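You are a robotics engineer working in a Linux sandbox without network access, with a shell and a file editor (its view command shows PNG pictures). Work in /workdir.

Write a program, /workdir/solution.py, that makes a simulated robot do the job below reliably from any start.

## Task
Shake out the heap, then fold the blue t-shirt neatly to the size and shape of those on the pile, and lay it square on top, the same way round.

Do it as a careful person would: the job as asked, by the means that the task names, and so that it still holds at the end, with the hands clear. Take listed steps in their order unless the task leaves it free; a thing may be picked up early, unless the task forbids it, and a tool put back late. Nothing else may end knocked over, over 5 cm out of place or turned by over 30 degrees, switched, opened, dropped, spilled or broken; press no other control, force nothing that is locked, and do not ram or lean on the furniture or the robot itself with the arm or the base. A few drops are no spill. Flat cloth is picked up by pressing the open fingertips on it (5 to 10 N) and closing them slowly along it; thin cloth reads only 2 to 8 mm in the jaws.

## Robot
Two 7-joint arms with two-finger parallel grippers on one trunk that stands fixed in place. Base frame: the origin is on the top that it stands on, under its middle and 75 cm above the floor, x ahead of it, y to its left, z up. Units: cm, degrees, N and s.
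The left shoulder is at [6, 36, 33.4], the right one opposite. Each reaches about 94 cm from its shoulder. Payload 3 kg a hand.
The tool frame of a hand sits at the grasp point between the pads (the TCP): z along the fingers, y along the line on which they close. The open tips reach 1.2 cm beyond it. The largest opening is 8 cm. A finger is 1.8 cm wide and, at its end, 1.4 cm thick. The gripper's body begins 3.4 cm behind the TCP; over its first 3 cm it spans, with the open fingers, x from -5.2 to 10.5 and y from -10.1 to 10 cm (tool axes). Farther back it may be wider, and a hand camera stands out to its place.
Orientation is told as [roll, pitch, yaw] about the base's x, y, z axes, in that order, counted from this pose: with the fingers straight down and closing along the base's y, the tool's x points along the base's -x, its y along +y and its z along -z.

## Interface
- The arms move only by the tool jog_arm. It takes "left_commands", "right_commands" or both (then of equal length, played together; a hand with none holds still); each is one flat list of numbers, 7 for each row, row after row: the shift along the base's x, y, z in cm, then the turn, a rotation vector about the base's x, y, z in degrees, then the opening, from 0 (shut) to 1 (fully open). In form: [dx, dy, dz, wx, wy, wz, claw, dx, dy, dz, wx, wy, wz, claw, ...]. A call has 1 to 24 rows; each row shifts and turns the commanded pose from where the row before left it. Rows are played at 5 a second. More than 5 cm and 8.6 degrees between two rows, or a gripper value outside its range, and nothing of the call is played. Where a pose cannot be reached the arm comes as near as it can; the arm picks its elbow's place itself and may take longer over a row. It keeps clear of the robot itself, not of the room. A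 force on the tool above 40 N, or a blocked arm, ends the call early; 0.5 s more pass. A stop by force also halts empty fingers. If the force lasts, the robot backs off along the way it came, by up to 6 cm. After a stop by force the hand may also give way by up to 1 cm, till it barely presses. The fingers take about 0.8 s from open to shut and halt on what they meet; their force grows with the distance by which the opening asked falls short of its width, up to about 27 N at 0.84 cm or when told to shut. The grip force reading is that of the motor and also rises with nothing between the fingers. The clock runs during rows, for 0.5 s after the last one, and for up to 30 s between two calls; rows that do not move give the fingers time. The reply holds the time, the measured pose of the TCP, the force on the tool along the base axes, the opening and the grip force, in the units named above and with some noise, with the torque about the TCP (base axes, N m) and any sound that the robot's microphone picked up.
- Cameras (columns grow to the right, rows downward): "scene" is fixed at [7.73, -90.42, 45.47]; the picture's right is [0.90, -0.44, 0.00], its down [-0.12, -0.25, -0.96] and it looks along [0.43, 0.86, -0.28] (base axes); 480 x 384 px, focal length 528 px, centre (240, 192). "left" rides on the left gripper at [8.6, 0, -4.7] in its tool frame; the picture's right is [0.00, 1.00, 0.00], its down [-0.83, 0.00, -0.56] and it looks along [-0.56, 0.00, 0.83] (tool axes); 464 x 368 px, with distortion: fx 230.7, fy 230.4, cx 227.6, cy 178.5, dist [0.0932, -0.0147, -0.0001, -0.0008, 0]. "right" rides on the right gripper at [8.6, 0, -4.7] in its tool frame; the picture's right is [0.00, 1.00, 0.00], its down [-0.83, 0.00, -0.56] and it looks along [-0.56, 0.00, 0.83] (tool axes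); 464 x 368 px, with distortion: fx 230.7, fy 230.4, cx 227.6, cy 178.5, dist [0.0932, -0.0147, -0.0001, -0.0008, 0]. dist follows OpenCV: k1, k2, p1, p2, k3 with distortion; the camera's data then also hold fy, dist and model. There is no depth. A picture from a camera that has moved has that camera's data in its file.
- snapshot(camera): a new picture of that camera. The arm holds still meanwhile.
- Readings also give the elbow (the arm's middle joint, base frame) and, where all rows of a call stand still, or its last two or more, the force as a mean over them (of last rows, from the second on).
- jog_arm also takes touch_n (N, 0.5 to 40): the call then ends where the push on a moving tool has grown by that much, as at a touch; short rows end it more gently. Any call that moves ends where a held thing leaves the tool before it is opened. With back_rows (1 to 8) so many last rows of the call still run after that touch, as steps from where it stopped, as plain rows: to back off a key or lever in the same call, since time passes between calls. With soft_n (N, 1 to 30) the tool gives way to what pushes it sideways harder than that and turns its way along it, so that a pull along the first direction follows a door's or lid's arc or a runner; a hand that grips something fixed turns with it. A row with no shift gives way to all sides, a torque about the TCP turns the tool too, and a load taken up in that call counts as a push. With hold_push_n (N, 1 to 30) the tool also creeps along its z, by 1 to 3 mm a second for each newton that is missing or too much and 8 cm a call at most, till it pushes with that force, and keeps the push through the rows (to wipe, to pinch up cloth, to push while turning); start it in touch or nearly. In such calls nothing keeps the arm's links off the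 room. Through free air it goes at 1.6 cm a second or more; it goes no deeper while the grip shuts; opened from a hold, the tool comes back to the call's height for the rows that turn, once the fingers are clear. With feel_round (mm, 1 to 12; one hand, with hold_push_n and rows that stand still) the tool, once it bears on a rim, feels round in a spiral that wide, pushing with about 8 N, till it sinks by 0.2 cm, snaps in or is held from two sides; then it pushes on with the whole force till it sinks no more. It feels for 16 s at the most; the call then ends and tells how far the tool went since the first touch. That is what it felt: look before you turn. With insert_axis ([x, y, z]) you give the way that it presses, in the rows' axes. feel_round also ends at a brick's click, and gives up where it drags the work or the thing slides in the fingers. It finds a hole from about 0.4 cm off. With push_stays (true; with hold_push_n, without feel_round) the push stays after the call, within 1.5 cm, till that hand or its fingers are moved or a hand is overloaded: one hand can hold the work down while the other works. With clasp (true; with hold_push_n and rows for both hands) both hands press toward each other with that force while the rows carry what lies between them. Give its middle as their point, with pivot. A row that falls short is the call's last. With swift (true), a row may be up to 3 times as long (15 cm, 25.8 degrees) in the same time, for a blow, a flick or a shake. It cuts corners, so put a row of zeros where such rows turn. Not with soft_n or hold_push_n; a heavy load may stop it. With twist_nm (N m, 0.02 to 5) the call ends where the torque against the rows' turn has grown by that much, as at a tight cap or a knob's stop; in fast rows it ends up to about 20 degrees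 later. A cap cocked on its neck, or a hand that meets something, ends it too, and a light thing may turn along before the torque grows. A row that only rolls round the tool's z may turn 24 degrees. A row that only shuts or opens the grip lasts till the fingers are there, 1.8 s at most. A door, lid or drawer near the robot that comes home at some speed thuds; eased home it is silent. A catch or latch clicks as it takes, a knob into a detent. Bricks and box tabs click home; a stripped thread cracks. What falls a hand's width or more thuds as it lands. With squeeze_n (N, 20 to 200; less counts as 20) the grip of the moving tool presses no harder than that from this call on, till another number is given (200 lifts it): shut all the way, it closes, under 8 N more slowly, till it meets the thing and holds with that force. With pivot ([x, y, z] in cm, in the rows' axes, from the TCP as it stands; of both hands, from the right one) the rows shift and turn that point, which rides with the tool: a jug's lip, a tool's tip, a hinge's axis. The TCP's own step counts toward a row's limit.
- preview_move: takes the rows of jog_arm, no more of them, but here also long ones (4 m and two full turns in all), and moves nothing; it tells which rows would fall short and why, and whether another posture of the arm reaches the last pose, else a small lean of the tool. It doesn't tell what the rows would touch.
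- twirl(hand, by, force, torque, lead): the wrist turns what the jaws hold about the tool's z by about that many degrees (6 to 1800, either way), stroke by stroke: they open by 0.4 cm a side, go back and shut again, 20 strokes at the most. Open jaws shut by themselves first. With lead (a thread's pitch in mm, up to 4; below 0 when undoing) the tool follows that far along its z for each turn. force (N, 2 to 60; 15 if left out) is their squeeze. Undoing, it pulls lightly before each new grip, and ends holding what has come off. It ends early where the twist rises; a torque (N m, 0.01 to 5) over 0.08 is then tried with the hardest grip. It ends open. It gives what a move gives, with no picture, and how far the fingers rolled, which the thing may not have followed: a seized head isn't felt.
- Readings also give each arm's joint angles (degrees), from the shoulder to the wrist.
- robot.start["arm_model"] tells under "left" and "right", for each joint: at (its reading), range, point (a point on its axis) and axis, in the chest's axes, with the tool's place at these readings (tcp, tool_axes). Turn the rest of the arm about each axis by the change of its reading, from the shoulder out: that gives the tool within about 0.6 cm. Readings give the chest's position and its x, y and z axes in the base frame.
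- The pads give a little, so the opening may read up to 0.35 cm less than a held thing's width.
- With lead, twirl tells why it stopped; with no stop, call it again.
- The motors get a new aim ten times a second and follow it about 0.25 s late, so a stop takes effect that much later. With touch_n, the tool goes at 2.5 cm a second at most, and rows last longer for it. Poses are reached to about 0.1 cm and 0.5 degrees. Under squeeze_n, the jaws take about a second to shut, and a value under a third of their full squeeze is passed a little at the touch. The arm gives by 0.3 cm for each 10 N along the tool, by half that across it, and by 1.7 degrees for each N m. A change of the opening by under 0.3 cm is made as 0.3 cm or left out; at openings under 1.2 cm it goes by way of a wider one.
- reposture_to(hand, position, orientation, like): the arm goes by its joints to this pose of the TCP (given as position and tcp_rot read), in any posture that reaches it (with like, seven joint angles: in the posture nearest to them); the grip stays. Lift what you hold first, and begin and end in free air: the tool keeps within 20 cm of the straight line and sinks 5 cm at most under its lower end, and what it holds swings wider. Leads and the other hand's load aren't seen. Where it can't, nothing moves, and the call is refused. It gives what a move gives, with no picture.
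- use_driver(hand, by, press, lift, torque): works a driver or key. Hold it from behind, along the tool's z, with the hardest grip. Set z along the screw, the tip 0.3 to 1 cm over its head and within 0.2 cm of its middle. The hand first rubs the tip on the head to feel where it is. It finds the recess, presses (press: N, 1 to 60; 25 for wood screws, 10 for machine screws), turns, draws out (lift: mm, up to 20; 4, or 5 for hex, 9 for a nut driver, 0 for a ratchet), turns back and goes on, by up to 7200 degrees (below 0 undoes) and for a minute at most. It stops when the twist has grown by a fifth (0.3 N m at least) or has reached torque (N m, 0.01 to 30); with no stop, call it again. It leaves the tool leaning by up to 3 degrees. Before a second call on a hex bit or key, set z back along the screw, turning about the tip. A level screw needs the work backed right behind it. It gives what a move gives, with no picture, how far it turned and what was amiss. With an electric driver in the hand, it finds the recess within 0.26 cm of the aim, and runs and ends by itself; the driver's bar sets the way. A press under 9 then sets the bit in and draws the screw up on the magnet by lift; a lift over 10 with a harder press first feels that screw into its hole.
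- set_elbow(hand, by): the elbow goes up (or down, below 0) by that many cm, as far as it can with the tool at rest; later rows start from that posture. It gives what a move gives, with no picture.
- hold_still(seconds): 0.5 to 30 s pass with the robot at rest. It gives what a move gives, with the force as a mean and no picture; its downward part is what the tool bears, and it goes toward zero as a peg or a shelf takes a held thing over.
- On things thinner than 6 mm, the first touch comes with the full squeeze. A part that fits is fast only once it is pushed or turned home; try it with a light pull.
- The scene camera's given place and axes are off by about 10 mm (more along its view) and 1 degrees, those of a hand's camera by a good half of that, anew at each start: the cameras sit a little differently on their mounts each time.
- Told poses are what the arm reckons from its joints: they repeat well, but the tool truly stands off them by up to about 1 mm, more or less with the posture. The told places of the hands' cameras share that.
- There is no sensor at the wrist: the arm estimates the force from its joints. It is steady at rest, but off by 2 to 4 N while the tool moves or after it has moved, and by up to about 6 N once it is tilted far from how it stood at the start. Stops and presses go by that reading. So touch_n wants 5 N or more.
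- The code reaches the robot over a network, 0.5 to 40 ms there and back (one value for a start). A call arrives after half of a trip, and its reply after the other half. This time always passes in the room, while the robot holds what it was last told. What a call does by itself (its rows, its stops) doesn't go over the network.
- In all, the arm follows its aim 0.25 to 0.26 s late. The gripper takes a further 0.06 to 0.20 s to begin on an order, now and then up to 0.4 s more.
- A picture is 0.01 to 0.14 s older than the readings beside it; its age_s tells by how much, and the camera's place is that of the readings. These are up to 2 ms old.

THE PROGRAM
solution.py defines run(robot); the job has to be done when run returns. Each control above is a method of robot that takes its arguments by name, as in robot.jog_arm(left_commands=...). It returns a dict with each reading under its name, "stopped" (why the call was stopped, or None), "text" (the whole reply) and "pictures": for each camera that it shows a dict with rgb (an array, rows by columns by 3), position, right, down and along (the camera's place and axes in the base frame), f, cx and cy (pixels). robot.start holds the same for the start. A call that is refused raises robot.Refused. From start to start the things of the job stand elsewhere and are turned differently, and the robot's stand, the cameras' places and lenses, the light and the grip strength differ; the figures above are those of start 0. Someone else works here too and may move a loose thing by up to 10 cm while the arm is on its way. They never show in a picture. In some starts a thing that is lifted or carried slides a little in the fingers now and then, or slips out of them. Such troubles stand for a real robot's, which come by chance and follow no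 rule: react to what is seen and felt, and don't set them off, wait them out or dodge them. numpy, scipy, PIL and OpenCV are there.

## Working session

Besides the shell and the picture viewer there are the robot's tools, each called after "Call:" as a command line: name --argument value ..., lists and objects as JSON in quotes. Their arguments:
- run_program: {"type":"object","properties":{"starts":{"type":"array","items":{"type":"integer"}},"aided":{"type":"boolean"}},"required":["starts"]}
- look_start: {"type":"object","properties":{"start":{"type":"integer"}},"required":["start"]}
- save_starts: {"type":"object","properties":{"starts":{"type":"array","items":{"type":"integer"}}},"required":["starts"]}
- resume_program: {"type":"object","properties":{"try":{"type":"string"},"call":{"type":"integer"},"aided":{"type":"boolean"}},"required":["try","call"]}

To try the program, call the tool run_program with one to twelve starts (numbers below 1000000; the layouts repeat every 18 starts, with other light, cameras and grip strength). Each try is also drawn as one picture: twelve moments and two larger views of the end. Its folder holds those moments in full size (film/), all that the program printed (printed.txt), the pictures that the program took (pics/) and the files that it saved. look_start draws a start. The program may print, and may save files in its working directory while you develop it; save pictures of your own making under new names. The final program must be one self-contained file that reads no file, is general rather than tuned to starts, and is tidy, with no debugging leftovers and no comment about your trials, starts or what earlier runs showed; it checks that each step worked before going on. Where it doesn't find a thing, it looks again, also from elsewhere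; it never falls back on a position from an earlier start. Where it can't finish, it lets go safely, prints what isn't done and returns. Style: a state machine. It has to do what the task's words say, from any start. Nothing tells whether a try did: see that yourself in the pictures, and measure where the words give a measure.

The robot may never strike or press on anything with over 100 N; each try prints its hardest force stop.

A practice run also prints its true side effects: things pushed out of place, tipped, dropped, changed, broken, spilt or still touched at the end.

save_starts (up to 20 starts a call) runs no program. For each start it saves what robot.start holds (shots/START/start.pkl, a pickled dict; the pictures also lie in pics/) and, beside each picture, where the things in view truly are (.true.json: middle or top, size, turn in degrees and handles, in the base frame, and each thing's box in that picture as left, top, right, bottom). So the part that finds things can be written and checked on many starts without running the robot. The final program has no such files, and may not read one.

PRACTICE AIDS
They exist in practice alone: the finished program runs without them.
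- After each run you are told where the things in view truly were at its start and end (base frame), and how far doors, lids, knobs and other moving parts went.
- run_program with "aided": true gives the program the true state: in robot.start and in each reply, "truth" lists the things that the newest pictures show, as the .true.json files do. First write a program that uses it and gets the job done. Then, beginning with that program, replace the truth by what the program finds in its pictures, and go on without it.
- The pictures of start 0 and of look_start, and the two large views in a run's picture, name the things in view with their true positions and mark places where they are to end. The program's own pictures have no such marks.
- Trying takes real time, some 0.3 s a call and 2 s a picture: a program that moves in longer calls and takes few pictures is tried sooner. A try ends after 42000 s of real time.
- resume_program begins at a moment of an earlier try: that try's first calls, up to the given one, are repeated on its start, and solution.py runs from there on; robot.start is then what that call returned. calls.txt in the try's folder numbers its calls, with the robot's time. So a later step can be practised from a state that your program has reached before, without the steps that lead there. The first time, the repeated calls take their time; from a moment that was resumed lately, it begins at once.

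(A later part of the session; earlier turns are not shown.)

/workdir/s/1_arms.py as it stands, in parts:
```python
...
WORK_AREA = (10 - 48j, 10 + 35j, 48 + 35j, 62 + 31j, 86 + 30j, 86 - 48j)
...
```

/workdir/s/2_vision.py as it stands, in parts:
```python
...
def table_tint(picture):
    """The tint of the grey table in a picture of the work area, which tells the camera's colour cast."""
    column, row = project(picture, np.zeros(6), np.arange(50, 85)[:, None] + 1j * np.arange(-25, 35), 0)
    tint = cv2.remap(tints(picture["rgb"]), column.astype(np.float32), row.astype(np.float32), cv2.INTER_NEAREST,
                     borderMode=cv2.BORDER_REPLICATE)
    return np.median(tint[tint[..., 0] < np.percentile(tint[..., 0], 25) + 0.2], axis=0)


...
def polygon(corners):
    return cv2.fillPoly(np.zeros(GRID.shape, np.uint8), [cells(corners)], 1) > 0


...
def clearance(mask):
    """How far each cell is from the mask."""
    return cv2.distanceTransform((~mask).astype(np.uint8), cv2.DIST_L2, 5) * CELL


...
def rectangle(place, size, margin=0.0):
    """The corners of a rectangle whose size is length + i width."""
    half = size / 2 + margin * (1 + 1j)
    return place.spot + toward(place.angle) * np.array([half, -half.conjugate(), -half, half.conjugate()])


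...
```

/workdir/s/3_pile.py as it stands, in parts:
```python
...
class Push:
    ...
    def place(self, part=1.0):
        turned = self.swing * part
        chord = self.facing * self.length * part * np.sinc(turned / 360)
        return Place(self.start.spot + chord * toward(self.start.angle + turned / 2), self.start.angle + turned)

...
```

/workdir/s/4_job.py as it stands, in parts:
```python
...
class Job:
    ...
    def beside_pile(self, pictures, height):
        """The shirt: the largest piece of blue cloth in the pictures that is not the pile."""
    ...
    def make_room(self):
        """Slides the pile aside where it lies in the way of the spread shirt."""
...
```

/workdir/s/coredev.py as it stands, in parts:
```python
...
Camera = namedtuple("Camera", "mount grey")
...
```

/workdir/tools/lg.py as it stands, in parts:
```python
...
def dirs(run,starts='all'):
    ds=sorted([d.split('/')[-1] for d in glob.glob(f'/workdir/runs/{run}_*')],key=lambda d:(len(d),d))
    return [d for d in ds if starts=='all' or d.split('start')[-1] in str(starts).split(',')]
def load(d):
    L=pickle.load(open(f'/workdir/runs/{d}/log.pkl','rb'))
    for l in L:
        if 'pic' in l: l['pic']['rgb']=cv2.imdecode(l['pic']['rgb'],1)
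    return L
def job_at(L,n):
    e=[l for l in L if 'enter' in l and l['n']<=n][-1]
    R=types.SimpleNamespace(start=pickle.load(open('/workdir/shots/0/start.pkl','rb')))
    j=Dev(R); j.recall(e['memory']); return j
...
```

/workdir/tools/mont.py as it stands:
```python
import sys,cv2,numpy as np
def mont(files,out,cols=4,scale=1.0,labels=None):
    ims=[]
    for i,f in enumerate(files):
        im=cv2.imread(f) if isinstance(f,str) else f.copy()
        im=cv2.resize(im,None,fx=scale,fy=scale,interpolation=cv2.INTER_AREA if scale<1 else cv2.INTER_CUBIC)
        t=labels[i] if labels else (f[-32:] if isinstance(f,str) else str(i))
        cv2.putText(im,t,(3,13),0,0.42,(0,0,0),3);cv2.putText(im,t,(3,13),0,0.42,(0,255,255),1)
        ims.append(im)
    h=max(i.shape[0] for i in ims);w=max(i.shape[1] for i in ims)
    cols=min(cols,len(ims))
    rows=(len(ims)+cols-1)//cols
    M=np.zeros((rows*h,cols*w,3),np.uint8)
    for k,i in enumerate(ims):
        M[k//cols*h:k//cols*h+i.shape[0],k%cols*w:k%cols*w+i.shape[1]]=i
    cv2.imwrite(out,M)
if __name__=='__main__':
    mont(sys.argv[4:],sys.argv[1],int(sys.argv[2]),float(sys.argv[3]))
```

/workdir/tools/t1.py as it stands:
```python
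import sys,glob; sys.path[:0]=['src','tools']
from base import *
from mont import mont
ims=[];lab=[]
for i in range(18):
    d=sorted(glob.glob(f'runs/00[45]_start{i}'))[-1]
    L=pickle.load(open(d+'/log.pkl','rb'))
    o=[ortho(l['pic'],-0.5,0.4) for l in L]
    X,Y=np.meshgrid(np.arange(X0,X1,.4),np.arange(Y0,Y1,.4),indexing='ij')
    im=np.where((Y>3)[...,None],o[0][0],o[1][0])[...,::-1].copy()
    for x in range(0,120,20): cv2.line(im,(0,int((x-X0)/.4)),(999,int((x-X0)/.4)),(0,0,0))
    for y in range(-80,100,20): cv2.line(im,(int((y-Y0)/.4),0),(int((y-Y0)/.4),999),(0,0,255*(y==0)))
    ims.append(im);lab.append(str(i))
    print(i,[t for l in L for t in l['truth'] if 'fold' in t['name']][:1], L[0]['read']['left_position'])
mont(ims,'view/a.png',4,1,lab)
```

```bash
cd /workdir && cat s/2_vision.py s/3_pile.py
```

```text
# ------------------------------------------------------------------------------------ seeing

CELL = 0.3
GRID = np.arange(0, 118, CELL)[:, None] + 1j * np.arange(-80, 100, CELL)
FINGER_ROW = 235               # the fingers show below this row of a hand's picture

Place = namedtuple("Place", "spot angle")
Camera = namedtuple("Camera", "mount grey")


def project(picture, mount, spots, z):
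    """Columns and rows of points; mount corrects the camera's told place and axes."""
    axes = np.array([picture["right"], picture["down"], picture["along"]])
    world = np.stack(np.broadcast_arrays(np.real(spots), np.imag(spots), z), axis=-1) - picture["position"]
    local = (world @ axes.T - mount[:3]) @ Rotation.from_rotvec(mount[3:], degrees=True).as_matrix()
    x, y = (local[..., k] / np.maximum(local[..., 2], 1e-3) for k in (0, 1))
    k1, k2, p1, p2, k3 = picture.get("dist", np.zeros(5))
    r2 = np.minimum(x * x + y * y, 3)
    bulge = 1 + r2 * (k1 + r2 * (k2 + r2 * k3))
    return (picture["cx"] + picture["f"] * (x * bulge + 2 * p1 * x * y + p2 * (r2 + 2 * x * x)),
            picture["cy"] + picture.get("fy", picture["f"]) * (y * bulge + 2 * p2 * x * y + p1 * (r2 + 2 * y * y)))


def tints(rgb):
    """Log blue over red, log blue over green and log brightness."""
    red, green, blue = np.moveaxis(np.log(cv2.GaussianBlur(rgb.astype(np.float32), (0, 0), 0.6) + 6), -1, 0)
    return np.stack([blue - red, blue - green, green], axis=-1)


def table_tint(picture):
    """The tint of the grey table in a picture of the work area, which tells the camera's colour cast."""
    column, row = project(picture, np.zeros(6), np.arange(50, 85)[:, None] + 1j * np.arange(-25, 35), 0)
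    tint = cv2.remap(tints(picture["rgb"]), column.astype(np.float32), row.astype(np.float32), cv2.INTER_NEAREST,
                     borderMode=cv2.BORDER_REPLICATE)
    return np.median(tint[tint[..., 0] < np.percentile(tint[..., 0], 25) + 0.2], axis=0)


def cells(spots):
    """The grid's (column, row) of each spot."""
    index = (np.asarray(spots) - GRID[0, 0]) / CELL
    return np.round(np.stack([index.imag, index.real], axis=-1)).astype(np.int32)


def sample(layer, spots):
    column, row = np.moveaxis(cells(spots), -1, 0)
    return layer[np.clip(row, 0, GRID.shape[0] - 1), np.clip(column, 0, GRID.shape[1] - 1)]


def polygon(corners):
    return cv2.fillPoly(np.zeros(GRID.shape, np.uint8), [cells(corners)], 1) > 0


def hull(spots):
    return cv2.fillConvexPoly(np.zeros(GRID.shape, np.uint8), cv2.convexHull(cells(spots)), 1) > 0


def clearance(mask):
    """How far each cell is from the mask."""
    return cv2.distanceTransform((~mask).astype(np.uint8), cv2.DIST_L2, 5) * CELL


def blobs(mask, least_area):
    """The mask's connected parts, the largest first."""
    labels, _ = ndimage.label(ndimage.binary_opening(mask))
    areas = np.bincount(labels.ravel())[1:] * CELL ** 2
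    return [labels == k + 1 for k in np.argsort(-areas) if areas[k] > least_area]


def rectangle(place, size, margin=0.0):
    """The corners of a rectangle whose size is length + i width."""
    half = size / 2 + margin * (1 + 1j)
    return place.spot + toward(place.angle) * np.array([half, -half.conjugate(), -half, half.conjugate()])


class Plan:
    """What some pictures show of a level plane, drawn from straight above."""

    def __init__(self, pictures, camera, z):
        tint = np.zeros(GRID.shape + (3,), np.float32)
        self.seen = np.zeros(GRID.shape, bool)
        for picture in pictures:
            column, row = (part.astype(np.float32) for part in project(picture, camera.mount, GRID, z))
            fresh = (column > 0) & (column < picture["rgb"].shape[1] - 1) & (row > 0) & (row < FINGER_ROW) & ~self.seen
            tint[fresh] = cv2.remap(tints(picture["rgb"]), column, row, cv2.INTER_LINEAR)[fresh] - camera.grey
            self.seen |= fresh
        self.blueness, over_green, brightness = np.moveaxis(tint, -1, 0)
        self.cloth = ndimage.binary_fill_holes((self.blueness > 0.23) & (over_green > 0.1))
        self.grey = self.seen & (np.abs(self.blueness) < 0.14) & (np.abs(over_green) < 0.08) & (brightness > -0.5)

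    def prints(self):
        """Each shirt print in view: the emblem's orange middle and the way from it to the lettering."""
        inside = clearance(~self.cloth) > 1
        found = []
        for blob in blobs(inside & (self.blueness < -0.4), 5):
            emblem = GRID[blob].mean()
            ring = inside & (np.abs(np.abs(GRID - emblem) - 9.6) < 3.2)
            letters = GRID[ring & (self.blueness < 0.7 * np.median(self.blueness[ring]))] - emblem
            axis = unit(letters.sum())
            for band in (3.5, 2.0):
                letters = letters[np.abs((letters / axis).real - 7.7) < band]
                if len(letters) * CELL ** 2 < 10:
                    break
                across = 1j * unit(np.sqrt(np.mean((letters - letters.mean()) ** 2)))
                axis = across if (across / axis).real > 0 else -across
            else:
                found.append(Place(emblem, heading(axis)))
        return found

    def print_near(self, spot, within):
        near = [found for found in self.prints() if abs(found.spot - spot) < within]
        return min(near, key=lambda found: abs(found.spot - spot), default=None)


def fit_mount(pictures, grey, emblem, z):
    """The correction of the camera's mount under which all pictures agree on where the emblem is."""
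    level = np.zeros(6)
    sightings = []
    for picture in pictures:
        found = Plan([picture], Camera(level, grey), z).print_near(emblem, 6)
        if found:
            sightings.append((picture, project(picture, level, found.spot, z)))

    def misfit(guess):
        spot = emblem + complex(*guess[6:8])
        pixels = [np.subtract(project(picture, guess[:6], spot, z + guess[8]), seen) for picture, seen in sightings]
        return np.concatenate([*np.divide(pixels, 0.5), guess[:6] / 0.5, guess[8:] / 0.2])

    if len(sightings) >= 4:
        fit = optimize.least_squares(misfit, np.zeros(9))
        if np.abs(fit.fun).max() < 6:
            return fit.x[:6]
    raise Trouble("the pictures of the pile do not agree")


class Shirt:
    """The shirt's silhouette as it lies."""

    def __init__(self, mask, prints):
        self.mask = mask
        self.spots = GRID[mask]
        contour = max(cv2.findContours(mask.astype(np.uint8), cv2.RETR_EXTERNAL, cv2.CHAIN_APPROX_NONE)[0], key=len)
        self.corners = GRID[tuple(cv2.approxPolyDP(contour, 1 / CELL, True)[:, 0, ::-1].T)]
        self.print = next((found for found in prints if sample(mask, found.spot)), None)

    def ends(self):
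        return max(itertools.combinations(self.corners, 2), key=lambda pair: abs(pair[0] - pair[1]))

    def tip(self, direction):
        return self.corners[np.argmax((self.corners / direction).real)]

    def inward(self, corner):
        return unit(self.spots[np.abs(self.spots - corner) < 7].mean() - corner)

    def grip(self, corner):
        return corner + 2.5 * self.inward(corner)

    def cover(self, origin, axis, along, across):
        """The share of a rectangle, given in axes from the origin, that the shirt covers."""
        local = np.arange(*along)[:, None] + 1j * np.arange(*across)
        return sample(self.mask, origin + axis * local).mean()

    def hem(self):
        """The two corners of a hem that lies free, with the shirt to the left of the way between them."""
        def fit(pair):
            start, axis, width = pair[0], unit(pair[1] - pair[0]), abs(pair[1] - pair[0])
            beside = max(self.cover(start, axis, ends, (0, 16)) for ends in ((-9, -4), (width + 4, width + 9)))
            return (self.cover(start, axis, (2, width - 2), (2, 20)) - beside
                    - self.cover(start, axis, (-3, width + 3), (-7, -2)) - abs(width - HEM_WIDTH) / 100)

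        pairs = [pair for pair in itertools.permutations(self.corners, 2)
                 if abs(abs(pair[1] - pair[0]) - HEM_WIDTH) < 7 and fit(pair) > 0.75]
        return max(pairs, key=fit, default=None)


class Front:
    """A silhouette with its print up, measured down from the collar's tips and across to the left."""

    DOWN = np.arange(-6, 76, CELL)
    ACROSS = np.arange(-42, 42, CELL)

    def __init__(self, mask, shirt_print):
        self.mask = mask
        self.emblem = shirt_print.spot
        self.axis = toward(shirt_print.angle)
        self.neck = self.emblem - EMBLEM_DROP * self.axis
        local = self.local(GRID[mask])
        self.tips = []
        for side in (1, -1):
            collar = local[np.abs(side * local.imag - 7.5) < 3.5]
            self.tips.append(self.spot(collar[collar.real < collar.real.min() + 0.6].mean() - 0.3))
        self.neck = np.mean(self.tips)
        self.axis = unit(self.axis + unit(self.emblem - self.neck))
        self.length = self.bottom(0)

    def local(self, spot):
        return (spot - self.neck) / self.axis

    def spot(self, local):
        return self.neck + self.axis * local

    def collar_shows(self):
        emblem = self.local(self.emblem)
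        return abs(abs(self.tips[0] - self.tips[1]) - 15) < 3.5 and abs(emblem - EMBLEM_DROP) < 2

    def bottom(self, across):
        """How far down the cloth reaches, about this far to the left of the middle."""
        covered = sample(self.mask, self.spot(self.DOWN[:, None] + 1j * (across + np.arange(-3, 3.1))))
        return np.median(np.where(covered, self.DOWN[:, None], 0).max(axis=0)) + CELL / 2

    def edge(self, side, start, end):
        """The points of the left (1) or right (-1) edge between two levels, in the front's own axes."""
        down = np.arange(start, end, 0.5)
        covered = sample(self.mask, self.spot(down[:, None] + 1j * self.ACROSS))
        return down + 1j * side * (np.where(covered, side * self.ACROSS, 0).max(axis=1) + CELL / 2)

    def edge_line(self, side, start, end):
        """That edge as a straight line, across by down, and how far the edge strays from it."""
        edge = self.edge(side, start, end)
        line = np.poly1d(np.polyfit(edge.real, edge.imag, 1))
        return line, np.abs(edge.imag - line(edge.real)).max()

    def folded(self, side):
        return np.abs(self.edge(side, 8, 26).imag).max() < 19

    def packet(self):
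        """The place and size of a folded shirt, and how far its edges stray from that rectangle."""
        slope = np.mean([self.edge_line(side, 6, self.length - 2)[0][1] for side in (1, -1)])
        upright = unit(1 + 1j * slope)
        left, right = ((self.edge(side, 6, self.length - 2) / upright).imag for side in (1, -1))
        middle = complex(self.length / 2, (np.median(left) + np.median(right)) / 2)
        stray = max(np.abs(edge - np.median(edge)).max() for edge in (left, right))
        return (Place(self.spot(middle * upright), heading(self.axis * upright)),
                complex(self.length, np.median(left) - np.median(right)), stray)


# -------------------------------------------------------------------------- sliding the pile

PUSH_LEAN = 22.0               # the fingers lean toward the pile, so that they touch only its foot
PUSH_HEIGHT = 1.75
GYRATION = 240.0               # the square of the radius at which the table's friction acts on the pile
FACINGS = np.array([1, 1j, -1, -1j])


class Push:
    """A push with both open fingertips on one side of the pile, which moves it along an arc.

    facing is the push's direction in the pile's axes, offset how far from the side's middle it acts.
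    Arrays in their place describe many pushes at once.
    """

    def __init__(self, start, size, facing, length, offset):
        self.start, self.size, self.facing, self.length = start, size, facing, length
        sideways = np.imag(facing) != 0
        most = np.where(sideways, 9, 3)
        self.offset = np.clip(offset, -most, most)
        self.swing = -np.degrees(self.offset * length / GYRATION)
        self.contact = facing * (1j * self.offset - np.where(sideways, size.imag, size.real) / 2 - FINGERTIP)

    @classmethod
    def aimed(cls, start, size, goal):
        """The single push that ends nearest to the goal."""
        way = (goal.spot - start.spot) / toward(start.angle)
        facing = FACINGS[np.round(heading(way) / 90).astype(int) % 4]
        way = way / facing
        length = np.maximum(np.abs(way), 1)
        trust = length ** 2 / (length ** 2 + 1200)
        swing = trust * 2 * heading(way) + (1 - trust) * (goal.angle - start.angle)
        return cls(start, size, facing, length / np.sinc(swing / 360), -GYRATION * np.radians(swing) / length)

    def pick(self, index):
        spot, angle, *rest = (part[index] for part in
                              np.broadcast_arrays(*self.start, self.facing, self.length, self.offset))
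        return Push(Place(spot, angle), self.size, *rest)

    def place(self, part=1.0):
        turned = self.swing * part
        chord = self.facing * self.length * part * np.sinc(turned / 360)
        return Place(self.start.spot + chord * toward(self.start.angle + turned / 2), self.start.angle + turned)

    def fingers(self, part, back=0.0):
        """Where the fingers are after this part of the push, and which way they push."""
        spot, angle = self.place(part)
        return spot + toward(angle) * (self.contact - back * self.facing), toward(angle) * self.facing

    def within_reach(self, hand):
        return sum(overreach(hand, spot, PUSH_HEIGHT, PUSH_LEAN * facing)
                   for spot, facing in (self.fingers(0, 3), self.fingers(0.5), self.fingers(1))) == 0


class Route:
    """Plans up to three moves that take the pile to a goal, clear of the shirt and on the table."""

    def __init__(self, size, table, shirt, bare):
        self.size, self.bare = size + 0.4 + 0.4j, bare
        self.from_shirt = clearance(shirt)
        self.from_edge = clearance(~table)
        self.from_bench = clearance((GRID.real < 50) & (clearance(table) > 2) & (GRID.imag < 66))

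    def fits(self, place):
        fine = sample(self.from_edge, place.spot) > 10
        for corner in rectangle(Place(0, 0), self.size):
            spot = place.spot + toward(place.angle) * corner
            fine &= (sample(self.from_shirt, spot) > 1.2) & (sample(self.from_bench, spot) > 1.2)
        return fine

    def effort(self, push):
        fine = push.within_reach("left") | push.within_reach("right")
        for part in (0, 0.25, 0.5, 0.75, 1):
            fine &= sample(self.from_shirt, push.fingers(part, 5)[0]) > 12
            fine &= sample(self.from_bench, push.fingers(part)[0]) > 5
            fine &= self.fits(push.place(max(part, 0.25)))
        return np.where(fine, 10 + 0.15 * push.length + 0.002 * push.length ** 2 + 0.06 * push.offset ** 2, np.inf)

    def fan(self, start):
        facing, length, offset = (part.ravel() for part in
                                  np.meshgrid(FACINGS, np.geomspace(3, 45, 14), np.linspace(-9, 9, 9)))
        return Push(start, self.size, facing, length, offset)

    def finish(self, places, goal, miss):
        """The cost of ending at these places, or after one more push from them; miss is 1 at the limit."""
        def flaw(place):
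            return 25 * miss(place) ** 2 + 80 * (miss(place) > 0.8)

        last = Push.aimed(places, self.size, goal)
        cost = flaw(last.place())
        promising = cost <= max(100, cost.min())
        cost[promising] += self.effort(last.pick(promising))
        return np.minimum(flaw(places), np.where(promising, cost, np.inf))

    def first_move(self, start, goal, miss):
        """A Push, a Place to drag a bare pile to, or None where nothing would help."""
        fan, direct = self.fan(start), Push.aimed(start, self.size, goal)
        drags = np.append(np.outer([3, 6, 10, 15], toward(np.arange(0, 360, 30))), goal.spot - start.spot)
        dragged = Place(start.spot + drags, np.full(len(drags), start.angle))
        may_drag = self.fits(dragged) & [self.bare and reaches("left", spot) for spot in dragged.spot]
        places = Place(*(np.hstack(parts) for parts in zip(direct.place(), fan.place(), dragged)))
        cost = np.hstack([self.effort(direct), self.effort(fan), np.where(may_drag, 20 + 2 * np.abs(drags), np.inf)])
        usable = np.flatnonzero(np.isfinite(cost))
        if not len(usable):
            return None
        places = Place(places.spot[usable, None], places.angle[usable, None])
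        second = self.fan(places)
        onward = self.finish(second.place(), goal, miss)
        promising = onward < 200
        onward[promising] += self.effort(second.pick(promising))
        onward = np.hstack([np.where(promising, onward, np.inf), self.finish(places, goal, miss)])
        total = cost[usable] + onward.min(axis=1)
        if total.min() > 25 * miss(start) ** 2 + 80:
            return None
        best = usable[np.argmin(total)] - 1
        if best < len(fan.length):
            return direct if best < 0 else fan.pick(best)
        return Place(dragged.spot[best - len(fan.length)], start.angle)


def off_by(goal, along, across, turn):
    """A measure of how far places are from the goal, which is 1 at these leeways."""
    def miss(place):
        way = (place.spot - goal.spot) / toward(goal.angle)
        return np.sqrt((way.real / along) ** 2 + (way.imag / across) ** 2 + ((place.angle - goal.angle) / turn) ** 2)
    return miss
```

```bash
cd /workdir && cat s/4_job.py
```

```text
# ----------------------------------------------------------------------------------- the job

class Job:
    """The state machine. Each state is a method that returns the next state, or None at the end."""

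    VISITS = {"survey": 5, "shake": 12, "spread": 16, "lay_flat": 14, "turn_over": 6, "fold_side": 14,
              "fold_bottom": 7, "draw": 4, "return_pile": 5, "recover": 20}

    def __init__(self, robot):
        self.robot = robot
        self.arms = Arms(robot)
        self.visits = Counter()
        self.done = []             # the states that have handled the shirt, in their order
        self.undone = "the shirt is not folded and not on the pile"
        self.resume = self.survey  # where to go on after trouble
        self.camera = None
        self.table = None
        self.size = None           # of a folded shirt: length + i width
        self.home = None           # where the pile belongs
        self.pile = None           # where it is
        self.pile_print = None     # the place of the topmost print, in the pile's axes
        self.pile_height = PILE_HEIGHT
        self.shirt = None
        self.front = None
        self.grips = None

    def work(self):
        state = self.survey
        try:
            while state:
                state = self.step(state)
        except GiveUp as reason:
            self.wind_up()
            print(f"Not done: {self.undone} ({reason}).")

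    def step(self, state):
        name = state.__name__
        self.visits[name] += 1
        if self.visits[name] > self.VISITS.get(name, 80):
            raise GiveUp(f"the step '{name}' did not succeed")
        try:
            return state()
        except Trouble:
            self.done.append("trouble")
            return self.recover

    # Looking

    def picture(self, spot, z, yaw=0.0, lean=None):
        self.arms.travel(left=pose("left", spot, z, yaw, WIDE, lean), right=self.arms.rest("right"))
        self.robot.hold_still(seconds=0.5)
        return self.robot.snapshot(camera="left")["pictures"]["left"]

    def overview(self, y=3.0):
        """Two pictures that together show the table from the robot to its far edge."""
        z = 59 + 0.6 * min(y, 0)
        return [self.picture(complex(39, y), z, lean=-24), self.picture(complex(47, y), z - 1, lean=4)]

    def plan(self, pictures, height):
        return Plan(pictures, self.camera, self.arms.table_z + height)

    def spot_pile(self, pictures, within):
        """Updates the pile's place from its topmost print; tells whether that was seen."""
        expected = self.pile.spot + toward(self.pile.angle) * self.pile_print.spot
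        found = self.plan(pictures, self.pile_height).print_near(expected, within)
        if found:
            angle = wrap(found.angle - self.pile_print.angle)
            self.pile = Place(found.spot - toward(angle) * self.pile_print.spot, angle)
        return found is not None

    def find_pile(self):
        for aside, within in ((0, 14), (-12, 22), (12, 30)):
            pictures = self.overview(np.clip(self.pile.spot.imag + aside, -10, 55))
            if self.spot_pile(pictures, within):
                return pictures
        raise GiveUp("the pile is not to be seen")

    def beside_pile(self, pictures, height):
        """The shirt: the largest piece of blue cloth in the pictures that is not the pile."""
        plan = self.plan(pictures, height)
        eye = pictures[-1]["position"]
        foot = rectangle(self.pile, self.size, 2.5)
        top = foot + (foot - complex(*eye[:2])) * self.pile_height / eye[2]
        on_top = (clearance(self.table) < 3) | (GRID.real < 55)
        pieces = blobs(plan.cloth & on_top & ~hull(np.append(foot, top)), 150)
        return Shirt(pieces[0], plan.prints()) if pieces else None

    def find_shirt(self, height=0.6):
        for y in (3, -18, 35):
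            self.shirt = self.beside_pile(self.overview(y), height)
            if self.shirt:
                return
        raise GiveUp("the shirt is not to be seen")

    # Getting ready

    def survey(self):
        """Finds the table, the pile and the heap, and gauges the camera on the pile's print."""
        aside = 6 * (self.visits["survey"] - 1)
        pictures = self.overview(3 - aside) + self.overview(45 + aside)
        self.camera = Camera(np.zeros(6), table_tint(pictures[1]))
        plan = self.plan(pictures, 0)
        surface = blobs(ndimage.binary_opening(plan.grey, iterations=8), 1500)
        prints = self.plan(pictures[::-1], PILE_HEIGHT).prints()
        piles = [found for piece in blobs(plan.cloth, 700) for found in prints if sample(piece, found.spot)]
        if not surface or not piles:
            return self.survey
        self.table = hull(GRID[surface[0]])
        free = clearance(plan.cloth | ~self.table) * (np.abs(np.abs(GRID - SHOULDER["left"]) - 55) < 15)
        self.arms.feel_table(GRID.flat[np.argmax(free)])

        emblem = piles[0].spot
        yaws = azimuth("left", emblem) + np.array([-75, 0, 75])
        close = [self.picture(emblem - toward(yaw) * 6, 34, yaw) for yaw in yaws]
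        mount = fit_mount(pictures + close, self.camera.grey, emblem, self.arms.table_z + PILE_HEIGHT)
        self.camera = Camera(mount, self.camera.grey)
        plans = [self.plan([picture], PILE_HEIGHT) for picture in close + pictures]
        found = plans[1].print_near(emblem, 6) or piles[0]
        top = np.all([plan.cloth | ~plan.seen for plan in plans], axis=0) & (np.abs(GRID - emblem) < 30)
        front = Front(blobs(top, 300)[0], found)
        length = EMBLEM_DROP + front.length - front.local(found.spot).real
        self.size = complex(length, front.packet()[1].imag) + ROUNDING
        self.pile_print = Place(EMBLEM_DROP - length / 2, 0.0)
        self.home = self.pile = Place(found.spot - toward(found.angle) * self.pile_print.spot, found.angle)
        self.shirt = self.beside_pile(pictures[:2], 2)
        return self.make_room

    def make_room(self):
        """Slides the pile aside where it lies in the way of the spread shirt."""
        self.resume = self.make_room
        gap = clearance(polygon(WORK_AREA))
        if gap[polygon(rectangle(self.pile, self.size))].min() > 0:
            return self.assess
        overhang = clearance(self.table)
        corners = rectangle(Place(0, 0), self.size)
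        rim = np.linspace(corners, np.roll(corners, 1), 2, endpoint=False).ravel()

        def miss(place):
            spots = [place.spot + toward(place.angle) * point for point in rim]
            return (np.maximum(0, 3 - sample(gap, spots).min(axis=0)) / 2.9 + sample(overhang, spots).max(axis=0) / 8
                    + np.maximum(0, place.spot.real - 72) / 12 + np.abs(place.angle - 5) / 100)

        self.slide_pile(Place(complex(min(self.pile.spot.real, 70), 52), 0.0), miss)
        return self.assess

    # Deciding what the shirt needs

    def assess(self):
        self.resume = self.assess
        self.find_shirt(1.5 if self.done[-1:] == ["fold_bottom"] else 0.6)
        if "shake" not in self.done:
            return self.shake
        return self.next_fold() or self.next_by_hem() or self.next_spread() or self.shake

    def in_a_row(self, *names):
        return len(list(itertools.takewhile(lambda name: name in names, reversed(self.done))))

    def next_fold(self):
        """The next state for a shirt that lies face up, smooth and straight."""
        if not self.shirt.print:
            return None
        front = self.front = Front(self.shirt.mask, self.shirt.print)
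        if not front.collar_shows() or abs(heading(front.axis)) > 15:
            return None
        folded = {side: front.folded(side) for side in (1, -1)}
        if all(folded.values()) and front.length < self.size.real + 4:
            return self.fetch_pile
        if abs(front.length - SHIRT_LENGTH) > 4:
            return None
        half = self.size.imag / 2
        lines, hem = {}, {}
        for side in folded:
            lines[side], stray = front.edge_line(side, 7 if folded[side] else 38, front.length - 4)
            hem[side] = lines[side](front.length) - side * (half - 0.5 if folded[side] else HEM_WIDTH / 2)
            if stray > 2:
                return None
        if abs(hem[1] - hem[-1]) > 5:
            return None
        if all(folded.values()):
            level = self.size.real + 1.2
            slope = (lines[1][1] + lines[-1][1]) / 2
            self.grips = share_out(*(front.spot(complex(level - side * slope * half, lines[side](level) - side * 2))
                                     for side in folded))
            return self.grips and self.fold_bottom
        side = -1 if folded[1] else 1
        at_shoulder = side * (half - 0.4) + (lines[-side](6) + side * half) / 2 * folded[-side]
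        at_hem = side * (half - 0.5) + (hem[1] + hem[-1]) / 2
        far = "left" if side > 0 else "right"
        self.grips = {far: front.spot(complex(front.bottom(at_hem) - 2, at_hem)),
                      OTHER[far]: front.spot(complex(6, at_shoulder))}
        return self.fold_side if all(reaches(*grip) for grip in self.grips.items()) else None

    def next_by_hem(self):
        """The next state for a shirt whose hem lies free."""
        hem = self.shirt.hem()
        if not hem or self.in_a_row("lay_flat", "turn_over", "trouble") >= 6:
            return None
        along = unit(hem[1] - hem[0])
        self.grips = share_out(hem[0] + along * (1.5 + 2j), hem[1] + along * (-1.5 + 2j))
        chest_shows = self.shirt.cover(np.mean(hem), along, (-8, 8), (35, 57)) > 0.98
        return self.grips and (self.turn_over if chest_shows and not self.shirt.print else self.lay_flat)

    def next_spread(self):
        """The next state for a shirt that has two far corners to be spread by."""
        if self.in_a_row("shake") >= 2:
            corners = self.shirt.ends()
            if abs(corners[0] - corners[1]) < 62:
                return None
        elif 0 < self.in_a_row("spread") < 5:
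            lowest = self.shirt.tip(1)
            held = [self.shirt.tip(toward(angle)) for angle in (125, -125)]
            corners = lowest, max(held, key=lambda corner: abs(corner - lowest))
        else:
            return None
        self.grips = share_out(*map(self.shirt.grip, corners))
        return self.grips and self.spread

    # Opening the shirt out

    def shake(self):
        """Lifts the shirt clear by one hand, shakes it and trails it out, which bares its lowest corner."""
        arms, shirt = self.arms, self.shirt
        middle = shirt.spots.mean()
        corners = sorted(shirt.corners, key=lambda corner: -abs(corner - middle))
        if self.done[-1:] == ["shake"]:
            corners.insert(0, min(shirt.ends(), key=np.real))
        heaped = abs(corners[0] - middle) < 20
        options = [(hand, corner) for corner in corners for hand in ("right", "left")
                   if reaches(hand, shirt.grip(corner))]
        if not options:
            raise GiveUp("the shirt is out of reach")
        hand, corner = options[2 * (self.in_a_row("trouble") // 2) % len(options)]
        spot = shirt.grip(corner)
        arms.pinch({hand: (spot, jaw_yaw(hand, spot, shirt.inward(corner)))}, 5, 1.2 if heaped else 0.7)
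        above = 48 + 4j * SIDE[hand]
        shakes = [(above + 5 * way, 82 + 4 * way) for way in (-1, 1, -1, 1)]
        arms.lead({hand: [((spot + above) / 2, 40), (above, 84), *shakes]}, [10, 10, 14, 14, 14, 14])
        self.trail(hand)
        self.done.append("shake")
        return self.assess

    def trail(self, hand):
        tail, head = 24 - 17j * SIDE[hand], 82 + 27j * SIDE[hand]
        self.arms.lead({hand: [(tail, 80), (tail, 74), (head - 4 * unit(head - tail), 7), (head, 3.5)]}, [7, 2, 8, 4])
        self.arms.release(5)

    def spread(self):
        """Holds the shirt taut by two corners and lays it down toward the robot."""
        arms = self.arms
        arms.pinch_pair(self.grips, opening=5, thickness=0.7)
        middle, course, length = arms.line()
        length = min(length - 2, 68)
        arms.carry((middle, course, length, 18, 8), (complex(60, SPREAD_Y), 90, length, 60, 10))
        length = arms.tauten(78)
        arms.carry((complex(84, SPREAD_Y), 90, length, 57, 8), (complex(84, SPREAD_Y), 90, length, 50, 2.5),
                   (complex(41, SPREAD_Y), 90, length, 7, 7), (complex(36, SPREAD_Y), 90, length, 3.5, 4))
        arms.release(5)
        self.done.append("spread")
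        return self.assess

    def lay_flat(self):
        """Lets the shirt hang by its hem and lays it out with the collar toward the robot."""
        arms = self.arms
        arms.pinch_pair(self.grips)
        middle, course, length = arms.line()
        arms.carry(((middle + 45) / 2, (course + 90) / 2, length, 35, 10), (34, 90, length, 69, 10))
        if length < HEM_WIDTH - 4:
            length = arms.tauten(HEM_WIDTH - 2)
        arms.carry((17, 90, length, 68, 5), (17, 90, length, 63, 2), (71, 90, length, 7, 7), (77, 90, length, 2.5, 4))
        arms.release()
        self.done.append("lay_flat")
        return self.assess

    def turn_over(self):
        """Sets the hem down end on to the robot, so that the hands can change corners."""
        arms = self.arms
        arms.pinch_pair(self.grips)
        middle, course, length = arms.line()
        arms.carry(((middle + 48) / 2, course, length, 35, 10), (47 + 4j, 110, length, 62, 10),
                   (47 + 8j, 170, length, 56, 8), (47 + 8j, 178, length, 26, 8),
                   (48 - 7j, 178, length, 6, 6), (48 - 10j, 178, length, 3, 3))
        self.grips = {hand: arms.spot(OTHER[hand]) for hand in HANDS}
        arms.release()
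        arms.travel(**{hand: arms.rest(hand) for hand in HANDS})
        self.done.append("turn_over")
        return self.lay_flat

    # Folding

    def peel(self, inward, lifts, stretch):
        """Folds under what lies beyond the held line.

        The line is lifted inward until the flap hangs, and is laid back where it was, on the flap.
        lifts: how far inward and how high, by hand.
        """
        arms = self.arms
        _, course, length = arms.line()
        along = toward(course)
        stops = {}
        for hand, (far, high) in lifts.items():
            start = arms.spot(hand) + SIDE[hand] * along * stretch / 2
            low = arms.height(hand) + 0.6
            stops[hand] = [(start + inward * by, height) for by, height in
                           ((0.4 * far, 0.7 * high), (far, high), (far - 1, high - 0.5), (3, low + 1.3), (0.5, low))]
        higher = max(HANDS, key=lambda hand: lifts[hand][1])
        for leg, ((spot, height), (other, other_height)) in enumerate(zip(stops[higher], stops[OTHER[higher]])):
            aside = ((spot - other) / along).imag
            ahead = math.sqrt((length + stretch) ** 2 - aside ** 2 - (height - other_height) ** 2)
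            stops[higher][leg] = other + along * complex(SIDE[higher] * ahead, aside), height
        arms.lead(stops, [6, 6, 0.4, 4.5, 2])
        arms.release()

    def fold_side(self):
        far = max(HANDS, key=lambda hand: self.grips[hand].real)
        self.arms.pinch_pair(self.grips)
        self.peel(-1j * SIDE[far] * self.front.axis, {far: (16, 14), OTHER[far]: (28, 25.5)}, 1.5)
        self.done.append("fold_side")
        return self.assess

    def fold_bottom(self):
        self.arms.pinch_pair(self.grips, thickness=0.8)
        self.peel(1j * toward(self.arms.line()[1]), dict.fromkeys(HANDS, (33, 32)), 0.5)
        self.done.append("fold_bottom")
        return self.assess

    # Laying the shirt on the pile

    def slide_pile(self, goal, miss, bare=True):
        """Slides the pile toward the goal until its miss is under 1; tells whether that was reached."""
        shirt = self.shirt.mask if bare and self.shirt else np.zeros(GRID.shape, bool)
        route = Route(self.size, self.table, shirt, bare)
        for _ in range(9):
            move = route.first_move(self.pile, goal, miss) if miss(self.pile) >= 1 else None
            if move is None:
                break
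            if isinstance(move, Push):
                self.push_pile(move)
            else:
                self.drag_pile(move)
            self.find_pile()
        return miss(self.pile) < 1

    def push_pile(self, push):
        arms = self.arms
        hand = "left" if push.within_reach("left") else "right"
        yaw = jaw_yaw(hand, *push.fingers(0.5))

        def at(part, back=0.0):
            spot, facing = push.fingers(part, back)
            return pose(hand, spot, arms.table_z + PUSH_HEIGHT, yaw + push.swing * (part - 0.5), WIDE, PUSH_LEAN * facing)

        arms.travel(**{hand: raised(at(0, 3), 13), OTHER[hand]: arms.rest(OTHER[hand])})
        arms.move({hand: raised(at(0, 3), 5), "step": 4}, {hand: at(0, 3), "step": 1.7}, {hand: at(0), "step": 1.5})
        self.pile = push.place(0.5)
        arms.move(*({hand: at(part)} for part in np.linspace(0, 1, 2 + int(push.length / 3))[1:]))
        self.pile = push.place(1)
        arms.move({hand: at(1, 3), "step": 2})

    def drag_pile(self, place):
        arms = self.arms
        on_top = pose("left", self.pile.spot, arms.table_z + PILE_HEIGHT + FINGERTIP + 0.6,
                      azimuth("left", self.pile.spot), WIDE)
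        arms.travel(left=raised(on_top, 8), right=arms.rest("right"))
        arms.move({"left": on_top, "step": 2.5})
        arms.move({"left": arms.shifted("left"), "rows": 6},
                  {"left": arms.shifted("left", place.spot - self.pile.spot), "step": 1.5}, hold_push_n=12)
        self.pile = place

    def fetch_pile(self):
        """Brings the pile in line beyond the folded shirt, where both hands reach across it."""
        packet, size, _ = self.front.packet()
        untouched = self.pile is self.home
        self.find_pile()
        if untouched:
            self.home = self.pile
        berth = Place(packet.spot + toward(packet.angle) * ((size.real + self.size.real) / 2 + 3.3), packet.angle)
        self.slide_pile(berth, off_by(berth, 1.7, 3, 7))
        return self.draw

    def draw(self):
        """Takes the folded shirt by the corners of its lower fold and draws it onto the pile."""
        arms = self.arms
        self.find_shirt(1.5)
        if not self.shirt.print:
            return self.make_room
        packet, size, _ = Front(self.shirt.mask, self.shirt.print).packet()
        corner = size / 2 - (3 + 2.5j)
        arms.pinch_pair({"left": packet.spot + toward(packet.angle) * corner,
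                         "right": packet.spot + toward(packet.angle) * corner.conjugate()}, opening=5, thickness=1)
        self.resume = self.inspect
        middle, course, length = arms.line()
        axis, square, length = toward(self.pile.angle), self.pile.angle + 90, length + 0.5
        end = self.pile.spot + axis * (corner.real + 0.3)
        arms.carry((middle + axis, course, length, 11, 3), (middle + 10 * axis, course, length, 12, 3),
                   (end - 12 * axis, square, length, 10, 3.5), (end - 3 * axis, square, length, 9, 3.5),
                   (end, square, length, 7, 2), floor=PILE_HEIGHT)
        arms.release(4.5)
        self.done.append("draw")
        return self.inspect

    def inspect(self):
        """Checks that the shirt lies square on the pile."""
        height = PILE_HEIGHT + 1.5
        plan = self.plan(self.overview(), height)
        found = plan.print_near(self.pile.spot, 12)
        if not found:
            raise GiveUp("the shirt does not lie square on the pile")
        self.pile_height = height
        self.pile_print = Place((found.spot - self.pile.spot) / toward(self.pile.angle), found.angle - self.pile.angle)
        self.undone = "the shirt is on the pile, but the pile is not back in its place"
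        return self.return_pile

    def return_pile(self):
        self.resume = self.return_pile
        if not self.slide_pile(self.home, off_by(self.home, 2.3, 2.3, 9), bare=False):
            raise GiveUp("the pile cannot be slid there")
        self.arms.travel(**{hand: self.arms.rest(hand) for hand in HANDS})
        return None

    # After trouble

    def recover(self):
        """Lays down what is still held, lets go and takes the job up again."""
        arms = self.arms
        holding = [hand for hand in HANDS if arms.holds(hand)]
        if holding and self.in_a_row("trouble") < 3:
            if len(holding) == 1 and arms.height(holding[0]) > 30:
                hand = holding[0]
                arms.travel(**{OTHER[hand]: arms.rest(OTHER[hand])})
                arms.lead({hand: [(48 + 4j * SIDE[hand], 82)]}, [9])
                self.trail(hand)
                self.done += ["shake", "shake"]
            else:
                arms.lead({hand: [(arms.spot(hand), min(arms.height(hand), 8))] for hand in holding}, [4])
        arms.release(5)
        return self.resume

    def wind_up(self):
        """Lets go and takes the hands clear."""
        try:
            self.arms.release(5)
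            self.arms.travel(**{hand: self.arms.rest(hand) for hand in HANDS})
        except Trouble as trouble:
            print(f"The hands could not be taken clear ({trouble}).")


def run(robot):
    Job(robot).work()
```

```bash
cd /workdir && cat s/dev.py tools/mk.py tools/ed.py tools/lg.py s/t1.py; ls runs | tail -30
```

```text
# ======== development wrapper
import pickle, time, traceback, base64, zlib
def _note(*s):
    with open("notes.txt", "a") as f: print(*s, file=f)
def _r(v, n=1):
    if isinstance(v, dict): return {k: _r(x, n) for k, x in v.items()}
    if isinstance(v, (tuple, list, np.ndarray)) and np.ndim(v) != 0 if not isinstance(v, (tuple, list)) else True: return [_r(x, n) for x in v]
    if isinstance(v, (complex, np.complexfloating)): return (round(float(v.real), n), round(float(v.imag), n))
    if isinstance(v, (float, np.floating, np.ndarray)): return round(float(v), n) if n else int(round(float(v)))
    return v
class Spy:
    def __init__(s, robot, n0=0):
        s.r = robot; s.start = robot.start; s.Refused = robot.Refused; s.n = n0; s.log = []; s.t = robot.start["time_s"]; s.state = ""; s.truth = None
    def __getattr__(s, name):
        def call(**kw):
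            t1 = time.time()
            try: rep = getattr(s.r, name)(**kw)
            except s.Refused as e:
                s.n += 1; _note("  #%d %s REFUSED %s" % (s.n, name, str(e)[:200])); raise
            s.n += 1
            if name == "snapshot":
                pic = dict(rep["pictures"][kw["camera"]]); pic["rgb"] = cv2.imencode(".png", pic["rgb"])[1]
                s.log.append(dict(n=s.n, state=s.state, cam=kw["camera"], pic=pic, truth=rep.get("truth")))
                s.truth = rep.get("truth"); o = ""
                for t in s.truth or []:
                    if t["name"] == "blue t-shirt": o += " shirt %s" % [t.get(k) for k in ("own_corners", "neck", "lies_open")]
                    elif t["name"].startswith("folded"): o += " slab %s %s" % (t["centre"], t["yaw"])
                _note("  #%d snap%s" % (s.n, o.replace(", ", ",")))
            elif "time_s" in rep and name != "hold_still":
                hs = [h for h in HANDS if h + "_commands" in kw or kw.get("hand") == h]
                rows = max([len(kw.get(h + "_commands", [])) // 7 for h in HANDS])
                txt = rep.get("text", ""); i = txt.find("short")
                _note(("  #%d %s n=%d%s dt=%.1f t=%.0f re=%.0f " % (s.n, name[:3], rows, "".join(k[0].upper() for k in kw if k in ("swift", "hold_push_n", "touch_n")), rep["time_s"] - s.t, rep["time_s"], time.time() - t1) + " ".join(
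                    "%s%s%s F=%s o=%.2f q=%s" % (h[0], _r(rep[h + "_position"]), _r(rep[h + "_tcp_rot"], 0), _r(rep[h + "_force"], 0), rep[h + "_opening"], _r(rep[h + "_joint angles"], 0)) for h in hs)).replace(", ", ",") + (" STOP " + rep["stopped"][:110] if rep["stopped"] else "") + (" SHORT " + txt[max(0, i - 80):i + 160].replace("\n", " ") if i >= 0 else ""))
                s.t = rep["time_s"]
            return rep
        return call
class Halt(Exception): pass
class Dev(Job):
    stop = staticmethod(lambda job, name: False)
    def memory(s):
        m = {k: v for k, v in s.__dict__.items() if k not in ("robot", "arms", "shirt", "front", "resume", "stop", "home", "pile", "pile_print", "camera")}
        m.update(camera=s.camera and tuple(s.camera), table_z=s.arms.table_z, places={k: getattr(s, k) and tuple(getattr(s, k)) for k in ("home", "pile", "pile_print")}, same=s.home is s.pile)
        return zlib.compress(pickle.dumps(m))
    def recall(s, blob):
        m = pickle.loads(zlib.decompress(blob)); s.arms.table_z = m.pop("table_z")
        for k, v in m.pop("places").items(): setattr(s, k, v and Place(*v))
        m["camera"] = m.get("camera") and Camera(*m["camera"])
        if m.pop("same"): s.home = s.pile
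        s.__dict__.update(m)
    def step(s, state):
        name = s.robot.state = state.__name__
        _note("STATE %s after #%d t=%.0f grips=%s pile=%s" % (name, s.robot.n, s.robot.t, _r(s.grips) if name not in ("assess", "recover") else "", _r(s.pile)))
        s.robot.log.append(dict(n=s.robot.n, enter=name, memory=s.memory()))
        if s.stop(s, name): raise Halt()
        def spied():
            try: return state()
            except Trouble as e:
                _note("TROUBLE", name, str(e)[:150]); raise
        spied.__name__ = name
        return Job.step(s, spied)
    def push_pile(s, p):
        _note("PUSH", _r(s.pile), "->", _r(p.place(1)), "off %.1f" % p.offset); Job.push_pile(s, p)
    def drag_pile(s, p):
        _note("DRAG", _r(s.pile), "->", _r(p)); Job.drag_pile(s, p)
    def go(s, state):
        while state: state = s.step(state)
MEMORY = None; CALL0 = 0
def main(job): job.work()
def run(robot):
    spy = Spy(robot, CALL0); job = Dev(spy)
    if MEMORY: job.recall(base64.b64decode(MEMORY))
    try: main(job)
    except Halt: pass
    except Exception:
        _note(traceback.format_exc()); print("EXCEPTION", traceback.format_exc()[-200:])
    finally:
        _note("END t=%.0f home=%s pile=%s size=%s zt=%.2f mount=%s" % (spy.t, _r(job.home), _r(job.pile), _r(job.size), job.arms.table_z, _r(job.camera, 2)))
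        print("t=%.0f" % spy.t, " ".join(job.done)); pickle.dump(spy.log, open("log.pkl", "wb"))
#!/usr/bin/env python3
"""mk.py [test.py] [run_dir:call]  -> solution.py ; 'final' builds without wrapper"""
import sys,pickle,base64,glob
src=''.join(open(f).read() for f in sorted(glob.glob('/workdir/s/[1-9]_*.py')))
open('/workdir/s/core.py','w').write(src)
a=sys.argv[1:]
if a!=['final']:
    src+=open('/workdir/s/dev.py').read()
    open('/workdir/s/coredev.py','w').write(src)
    for x in a:
        if ':' in x:
            d,n=x.split(':'); L=pickle.load(open(f'/workdir/runs/{d}/log.pkl','rb'))
            e=[l for l in L if 'enter' in l and l['n']<=int(n)][-1]; print('memory of',e['enter'],e['n'])
            src+=f"MEMORY={base64.b64encode(e['memory'])!r}; CALL0={n}\n"
        else: src+=open('/workdir/s/'+x).read()
open('/workdir/solution.py','w').write(src)
def sub(f,a,b):
    f='/workdir/s/'+{1:'1_arms',2:'2_vision',3:'3_pile',4:'4_job','d':'dev'}[f]+'.py'
    s=open(f).read(); assert s.count(a)>=1,(f,a); open(f,'w').write(s.replace(a,b))
def between(f,a,b,new):
    f='/workdir/s/'+{1:'1_arms',2:'2_vision',3:'3_pile',4:'4_job','d':'dev'}[f]+'.py'
    s=open(f).read(); i=s.index(a); j=s.index(b,i+1); open(f,'w').write(s[:i]+new+s[j:])
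import sys,glob,pickle,zlib; sys.path[:0]=['/workdir/s','/workdir/tools']
import importlib.util,types
src=''.join(open(f).read() for f in sorted(glob.glob('/workdir/s/[1-9]_*.py')))+open('/workdir/s/dev.py').read()
open('/workdir/s/coredev.py','w').write(src)
from coredev import *
from coredev import _r as rr
from mont import mont
def dirs(run,starts='all'):
    ds=sorted([d.split('/')[-1] for d in glob.glob(f'/workdir/runs/{run}_*')],key=lambda d:(len(d),d))
    return [d for d in ds if starts=='all' or d.split('start')[-1] in str(starts).split(',')]
def load(d):
    L=pickle.load(open(f'/workdir/runs/{d}/log.pkl','rb'))
    for l in L:
        if 'pic' in l: l['pic']['rgb']=cv2.imdecode(l['pic']['rgb'],1)
    return L
def job_at(L,n):
    e=[l for l in L if 'enter' in l and l['n']<=n][-1]
    R=types.SimpleNamespace(start=pickle.load(open('/workdir/shots/0/start.pkl','rb')))
    j=Dev(R); j.recall(e['memory']); return j
def shirt_truth(l): return next((t for t in l['truth'] or [] if t['name']=='blue t-shirt'),None)
def ortho(pics,mount,z,box=(5,100,-55,45),res=0.25,fr=True):
    G=np.arange(box[0],box[1],res)[:,None]+1j*np.arange(box[2],box[3],res)
    im=np.zeros(G.shape+(3,),np.uint8); seen=np.zeros(G.shape,bool)
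    for p in pics:
        u,v=(a.astype(np.float32) for a in project(p,mount,G,z)); f=(u>0)&(u<p['rgb'].shape[1]-1)&(v>0)&(v<(FINGER_ROW if fr else 367))&~seen
        im[f]=cv2.remap(p['rgb'],u,v,cv2.INTER_CUBIC)[f][:,::-1]; seen|=f
    px=lambda s:(int(round((s.imag-box[2])/res)),int(round((s.real-box[0])/res)))
    for x in range(0,120,10):
        for y in range(-80,100,10): cv2.drawMarker(im,px(x+1j*y),(0,0,255*(y==0 or x==50)),0,3)
    return im,px
def pairs(L):
    P=[l for l in L if 'pic' in l and l['cam']=='left']
    return [(a,b) for a,b in zip(P,P[1:]) if a['pic']['along'][0]<0.25 and a['pic']['position'][2]>45 and b['n']-a['n']<=3 and abs(a['pic']['position'][1]-b['pic']['position'][1])<1]
def dry(job):
    a=job.arms; a.check_hold=lambda h:None
    def st(f,l,r):
        job.grips={"left":l,"right":r}; job.step(f); a.release(); job.overview()
    class F: axis=1+0j
    job.front=F
    st(job.turn_over,82+17j,82-28j); job.step(job.lay_flat); job.overview()
    st(job.fold_side,77+14j,18+14j); st(job.fold_side,18-14j,77-14j)
    st(job.fold_side,75+17j,16+17j); st(job.fold_side,16-17j,75-17j)
    st(job.fold_bottom,50+11.2j,50-11.2j); st(job.fold_bottom,47+13j,47-9j)
def main(job):
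    job.stop=lambda j,n:n=="assess"
    try: job.work()
    except Halt: pass
    def peek():
        job.picture(job.pile.spot-18-12j,22,35)
    peek()
    if job.shirt.spots.imag.max()<-24.5: dry(job)
    job.shirt.mask=job.shirt.mask|polygon(rectangle(Place(30.5+0j,0),36.5+28j))
    y=0 if job.shirt.spots.real.max()<52 else max(0,job.shirt.spots.imag.max()+28)
    _note("DOCK",y,job.slide_pile(Place(70.5+1j*y,0),1.5+2.5j,5),_r(job.pile)); peek()
    _note("HOME",job.slide_pile(job.home,2+2j,6,bare=False),_r(job.pile)); peek()
011_start10
012_start10
013_start10
014_start10
015_start10
016_start10
017_start10
018_start10
019_start10
020_start10
021_start1
021_start10
022_start10
023_start10
024_start10
025_start12
025_start26
025_start35
026_start37
026_start38
026_start39
026_start40
026_start41
026_start42
026_start44
026_start45
026_start47
026_start48
026_start51
026_start53
```

```bash
cd /workdir && cat > /tmp/a.py <<'E'
import sys; sys.path.insert(0,'/workdir/tools')
from lg import *
for d in dirs('026'):
    L=load(d)
    es=[l for l in L if l.get('enter')=='make_room']
    if not es: print(d,'none'); continue
    j=job_at(L,es[0]['n'])
    P=[l['pic'] for l in L if 'pic' in l]
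    if j.camera is None:
        j.camera=Camera(getattr(j,'mount',np.zeros(6)),table_tint(P[1]))
    j.shirt=j.beside_pile(P[:2],2)
    out=[]
    def pp(p): out.append(('push',rr(p.place(1)))); j.pile=p.place(1)
    def dp(p): out.append(('drag',rr(p))); j.pile=p
    j.push_pile=pp; j.drag_pile=dp; j.find_pile=lambda:None
    st=j.pile
    gap=clearance(polygon(WORK_AREA))
    g=gap[polygon(rectangle(j.pile,j.size))].min()
    j.make_room()
    print(d,rr(st),rr(j.size),round(g,1),out)
E
python3 /tmp/a.py
```

```text
026_start37 [(53.7, 66.1), 6.1] (35.7, 27.0) 15.9 []
026_start38 [(59.6, 33.4), 51.8] (35.8, 26.8) 0.0 [('push', [(49.5, 54.4), 0.0])]
026_start39 [(52.2, 53.4), 12.7] (35.0, 25.8) 2.1 []
026_start40 [(56.5, 53.7), 24.8] (35.5, 26.7) 0.0 [('push', [(55.0, 57.1), 22.8])]
026_start41 [(65.0, 61.0), -2.2] (35.5, 26.7) 13.5 []
026_start42 [(72.3, 30.8), -26.3] (35.9, 26.8) 0.0 [('push', [(68.6, 21.0), -15.1]), ('push', [(72.2, 50.3), 0.8])]
026_start44 [(68.1, 44.8), -1.8] (35.5, 27.0) 0.0 [('push', [(68.3, 51.7), -1.8])]
026_start45 [(80.1, 26.4), -33.9] (35.7, 26.5) 0.0 [('drag', [(67.1, 33.9), -33.9]), ('push', [(72.8, 48.6), -8.3])]
026_start47 [(76.9, 23.0), 4.7] (35.7, 26.7) 0.0 [('drag', [(73.9, 28.2), 4.7]), ('push', [(74.1, 47.8), -5.8])]
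026_start48 none
026_start51 [(73.2, 41.3), -5.7] (35.4, 26.7) 0.0 [('push', [(73.7, 49.8), -1.1])]
026_start53 none
```

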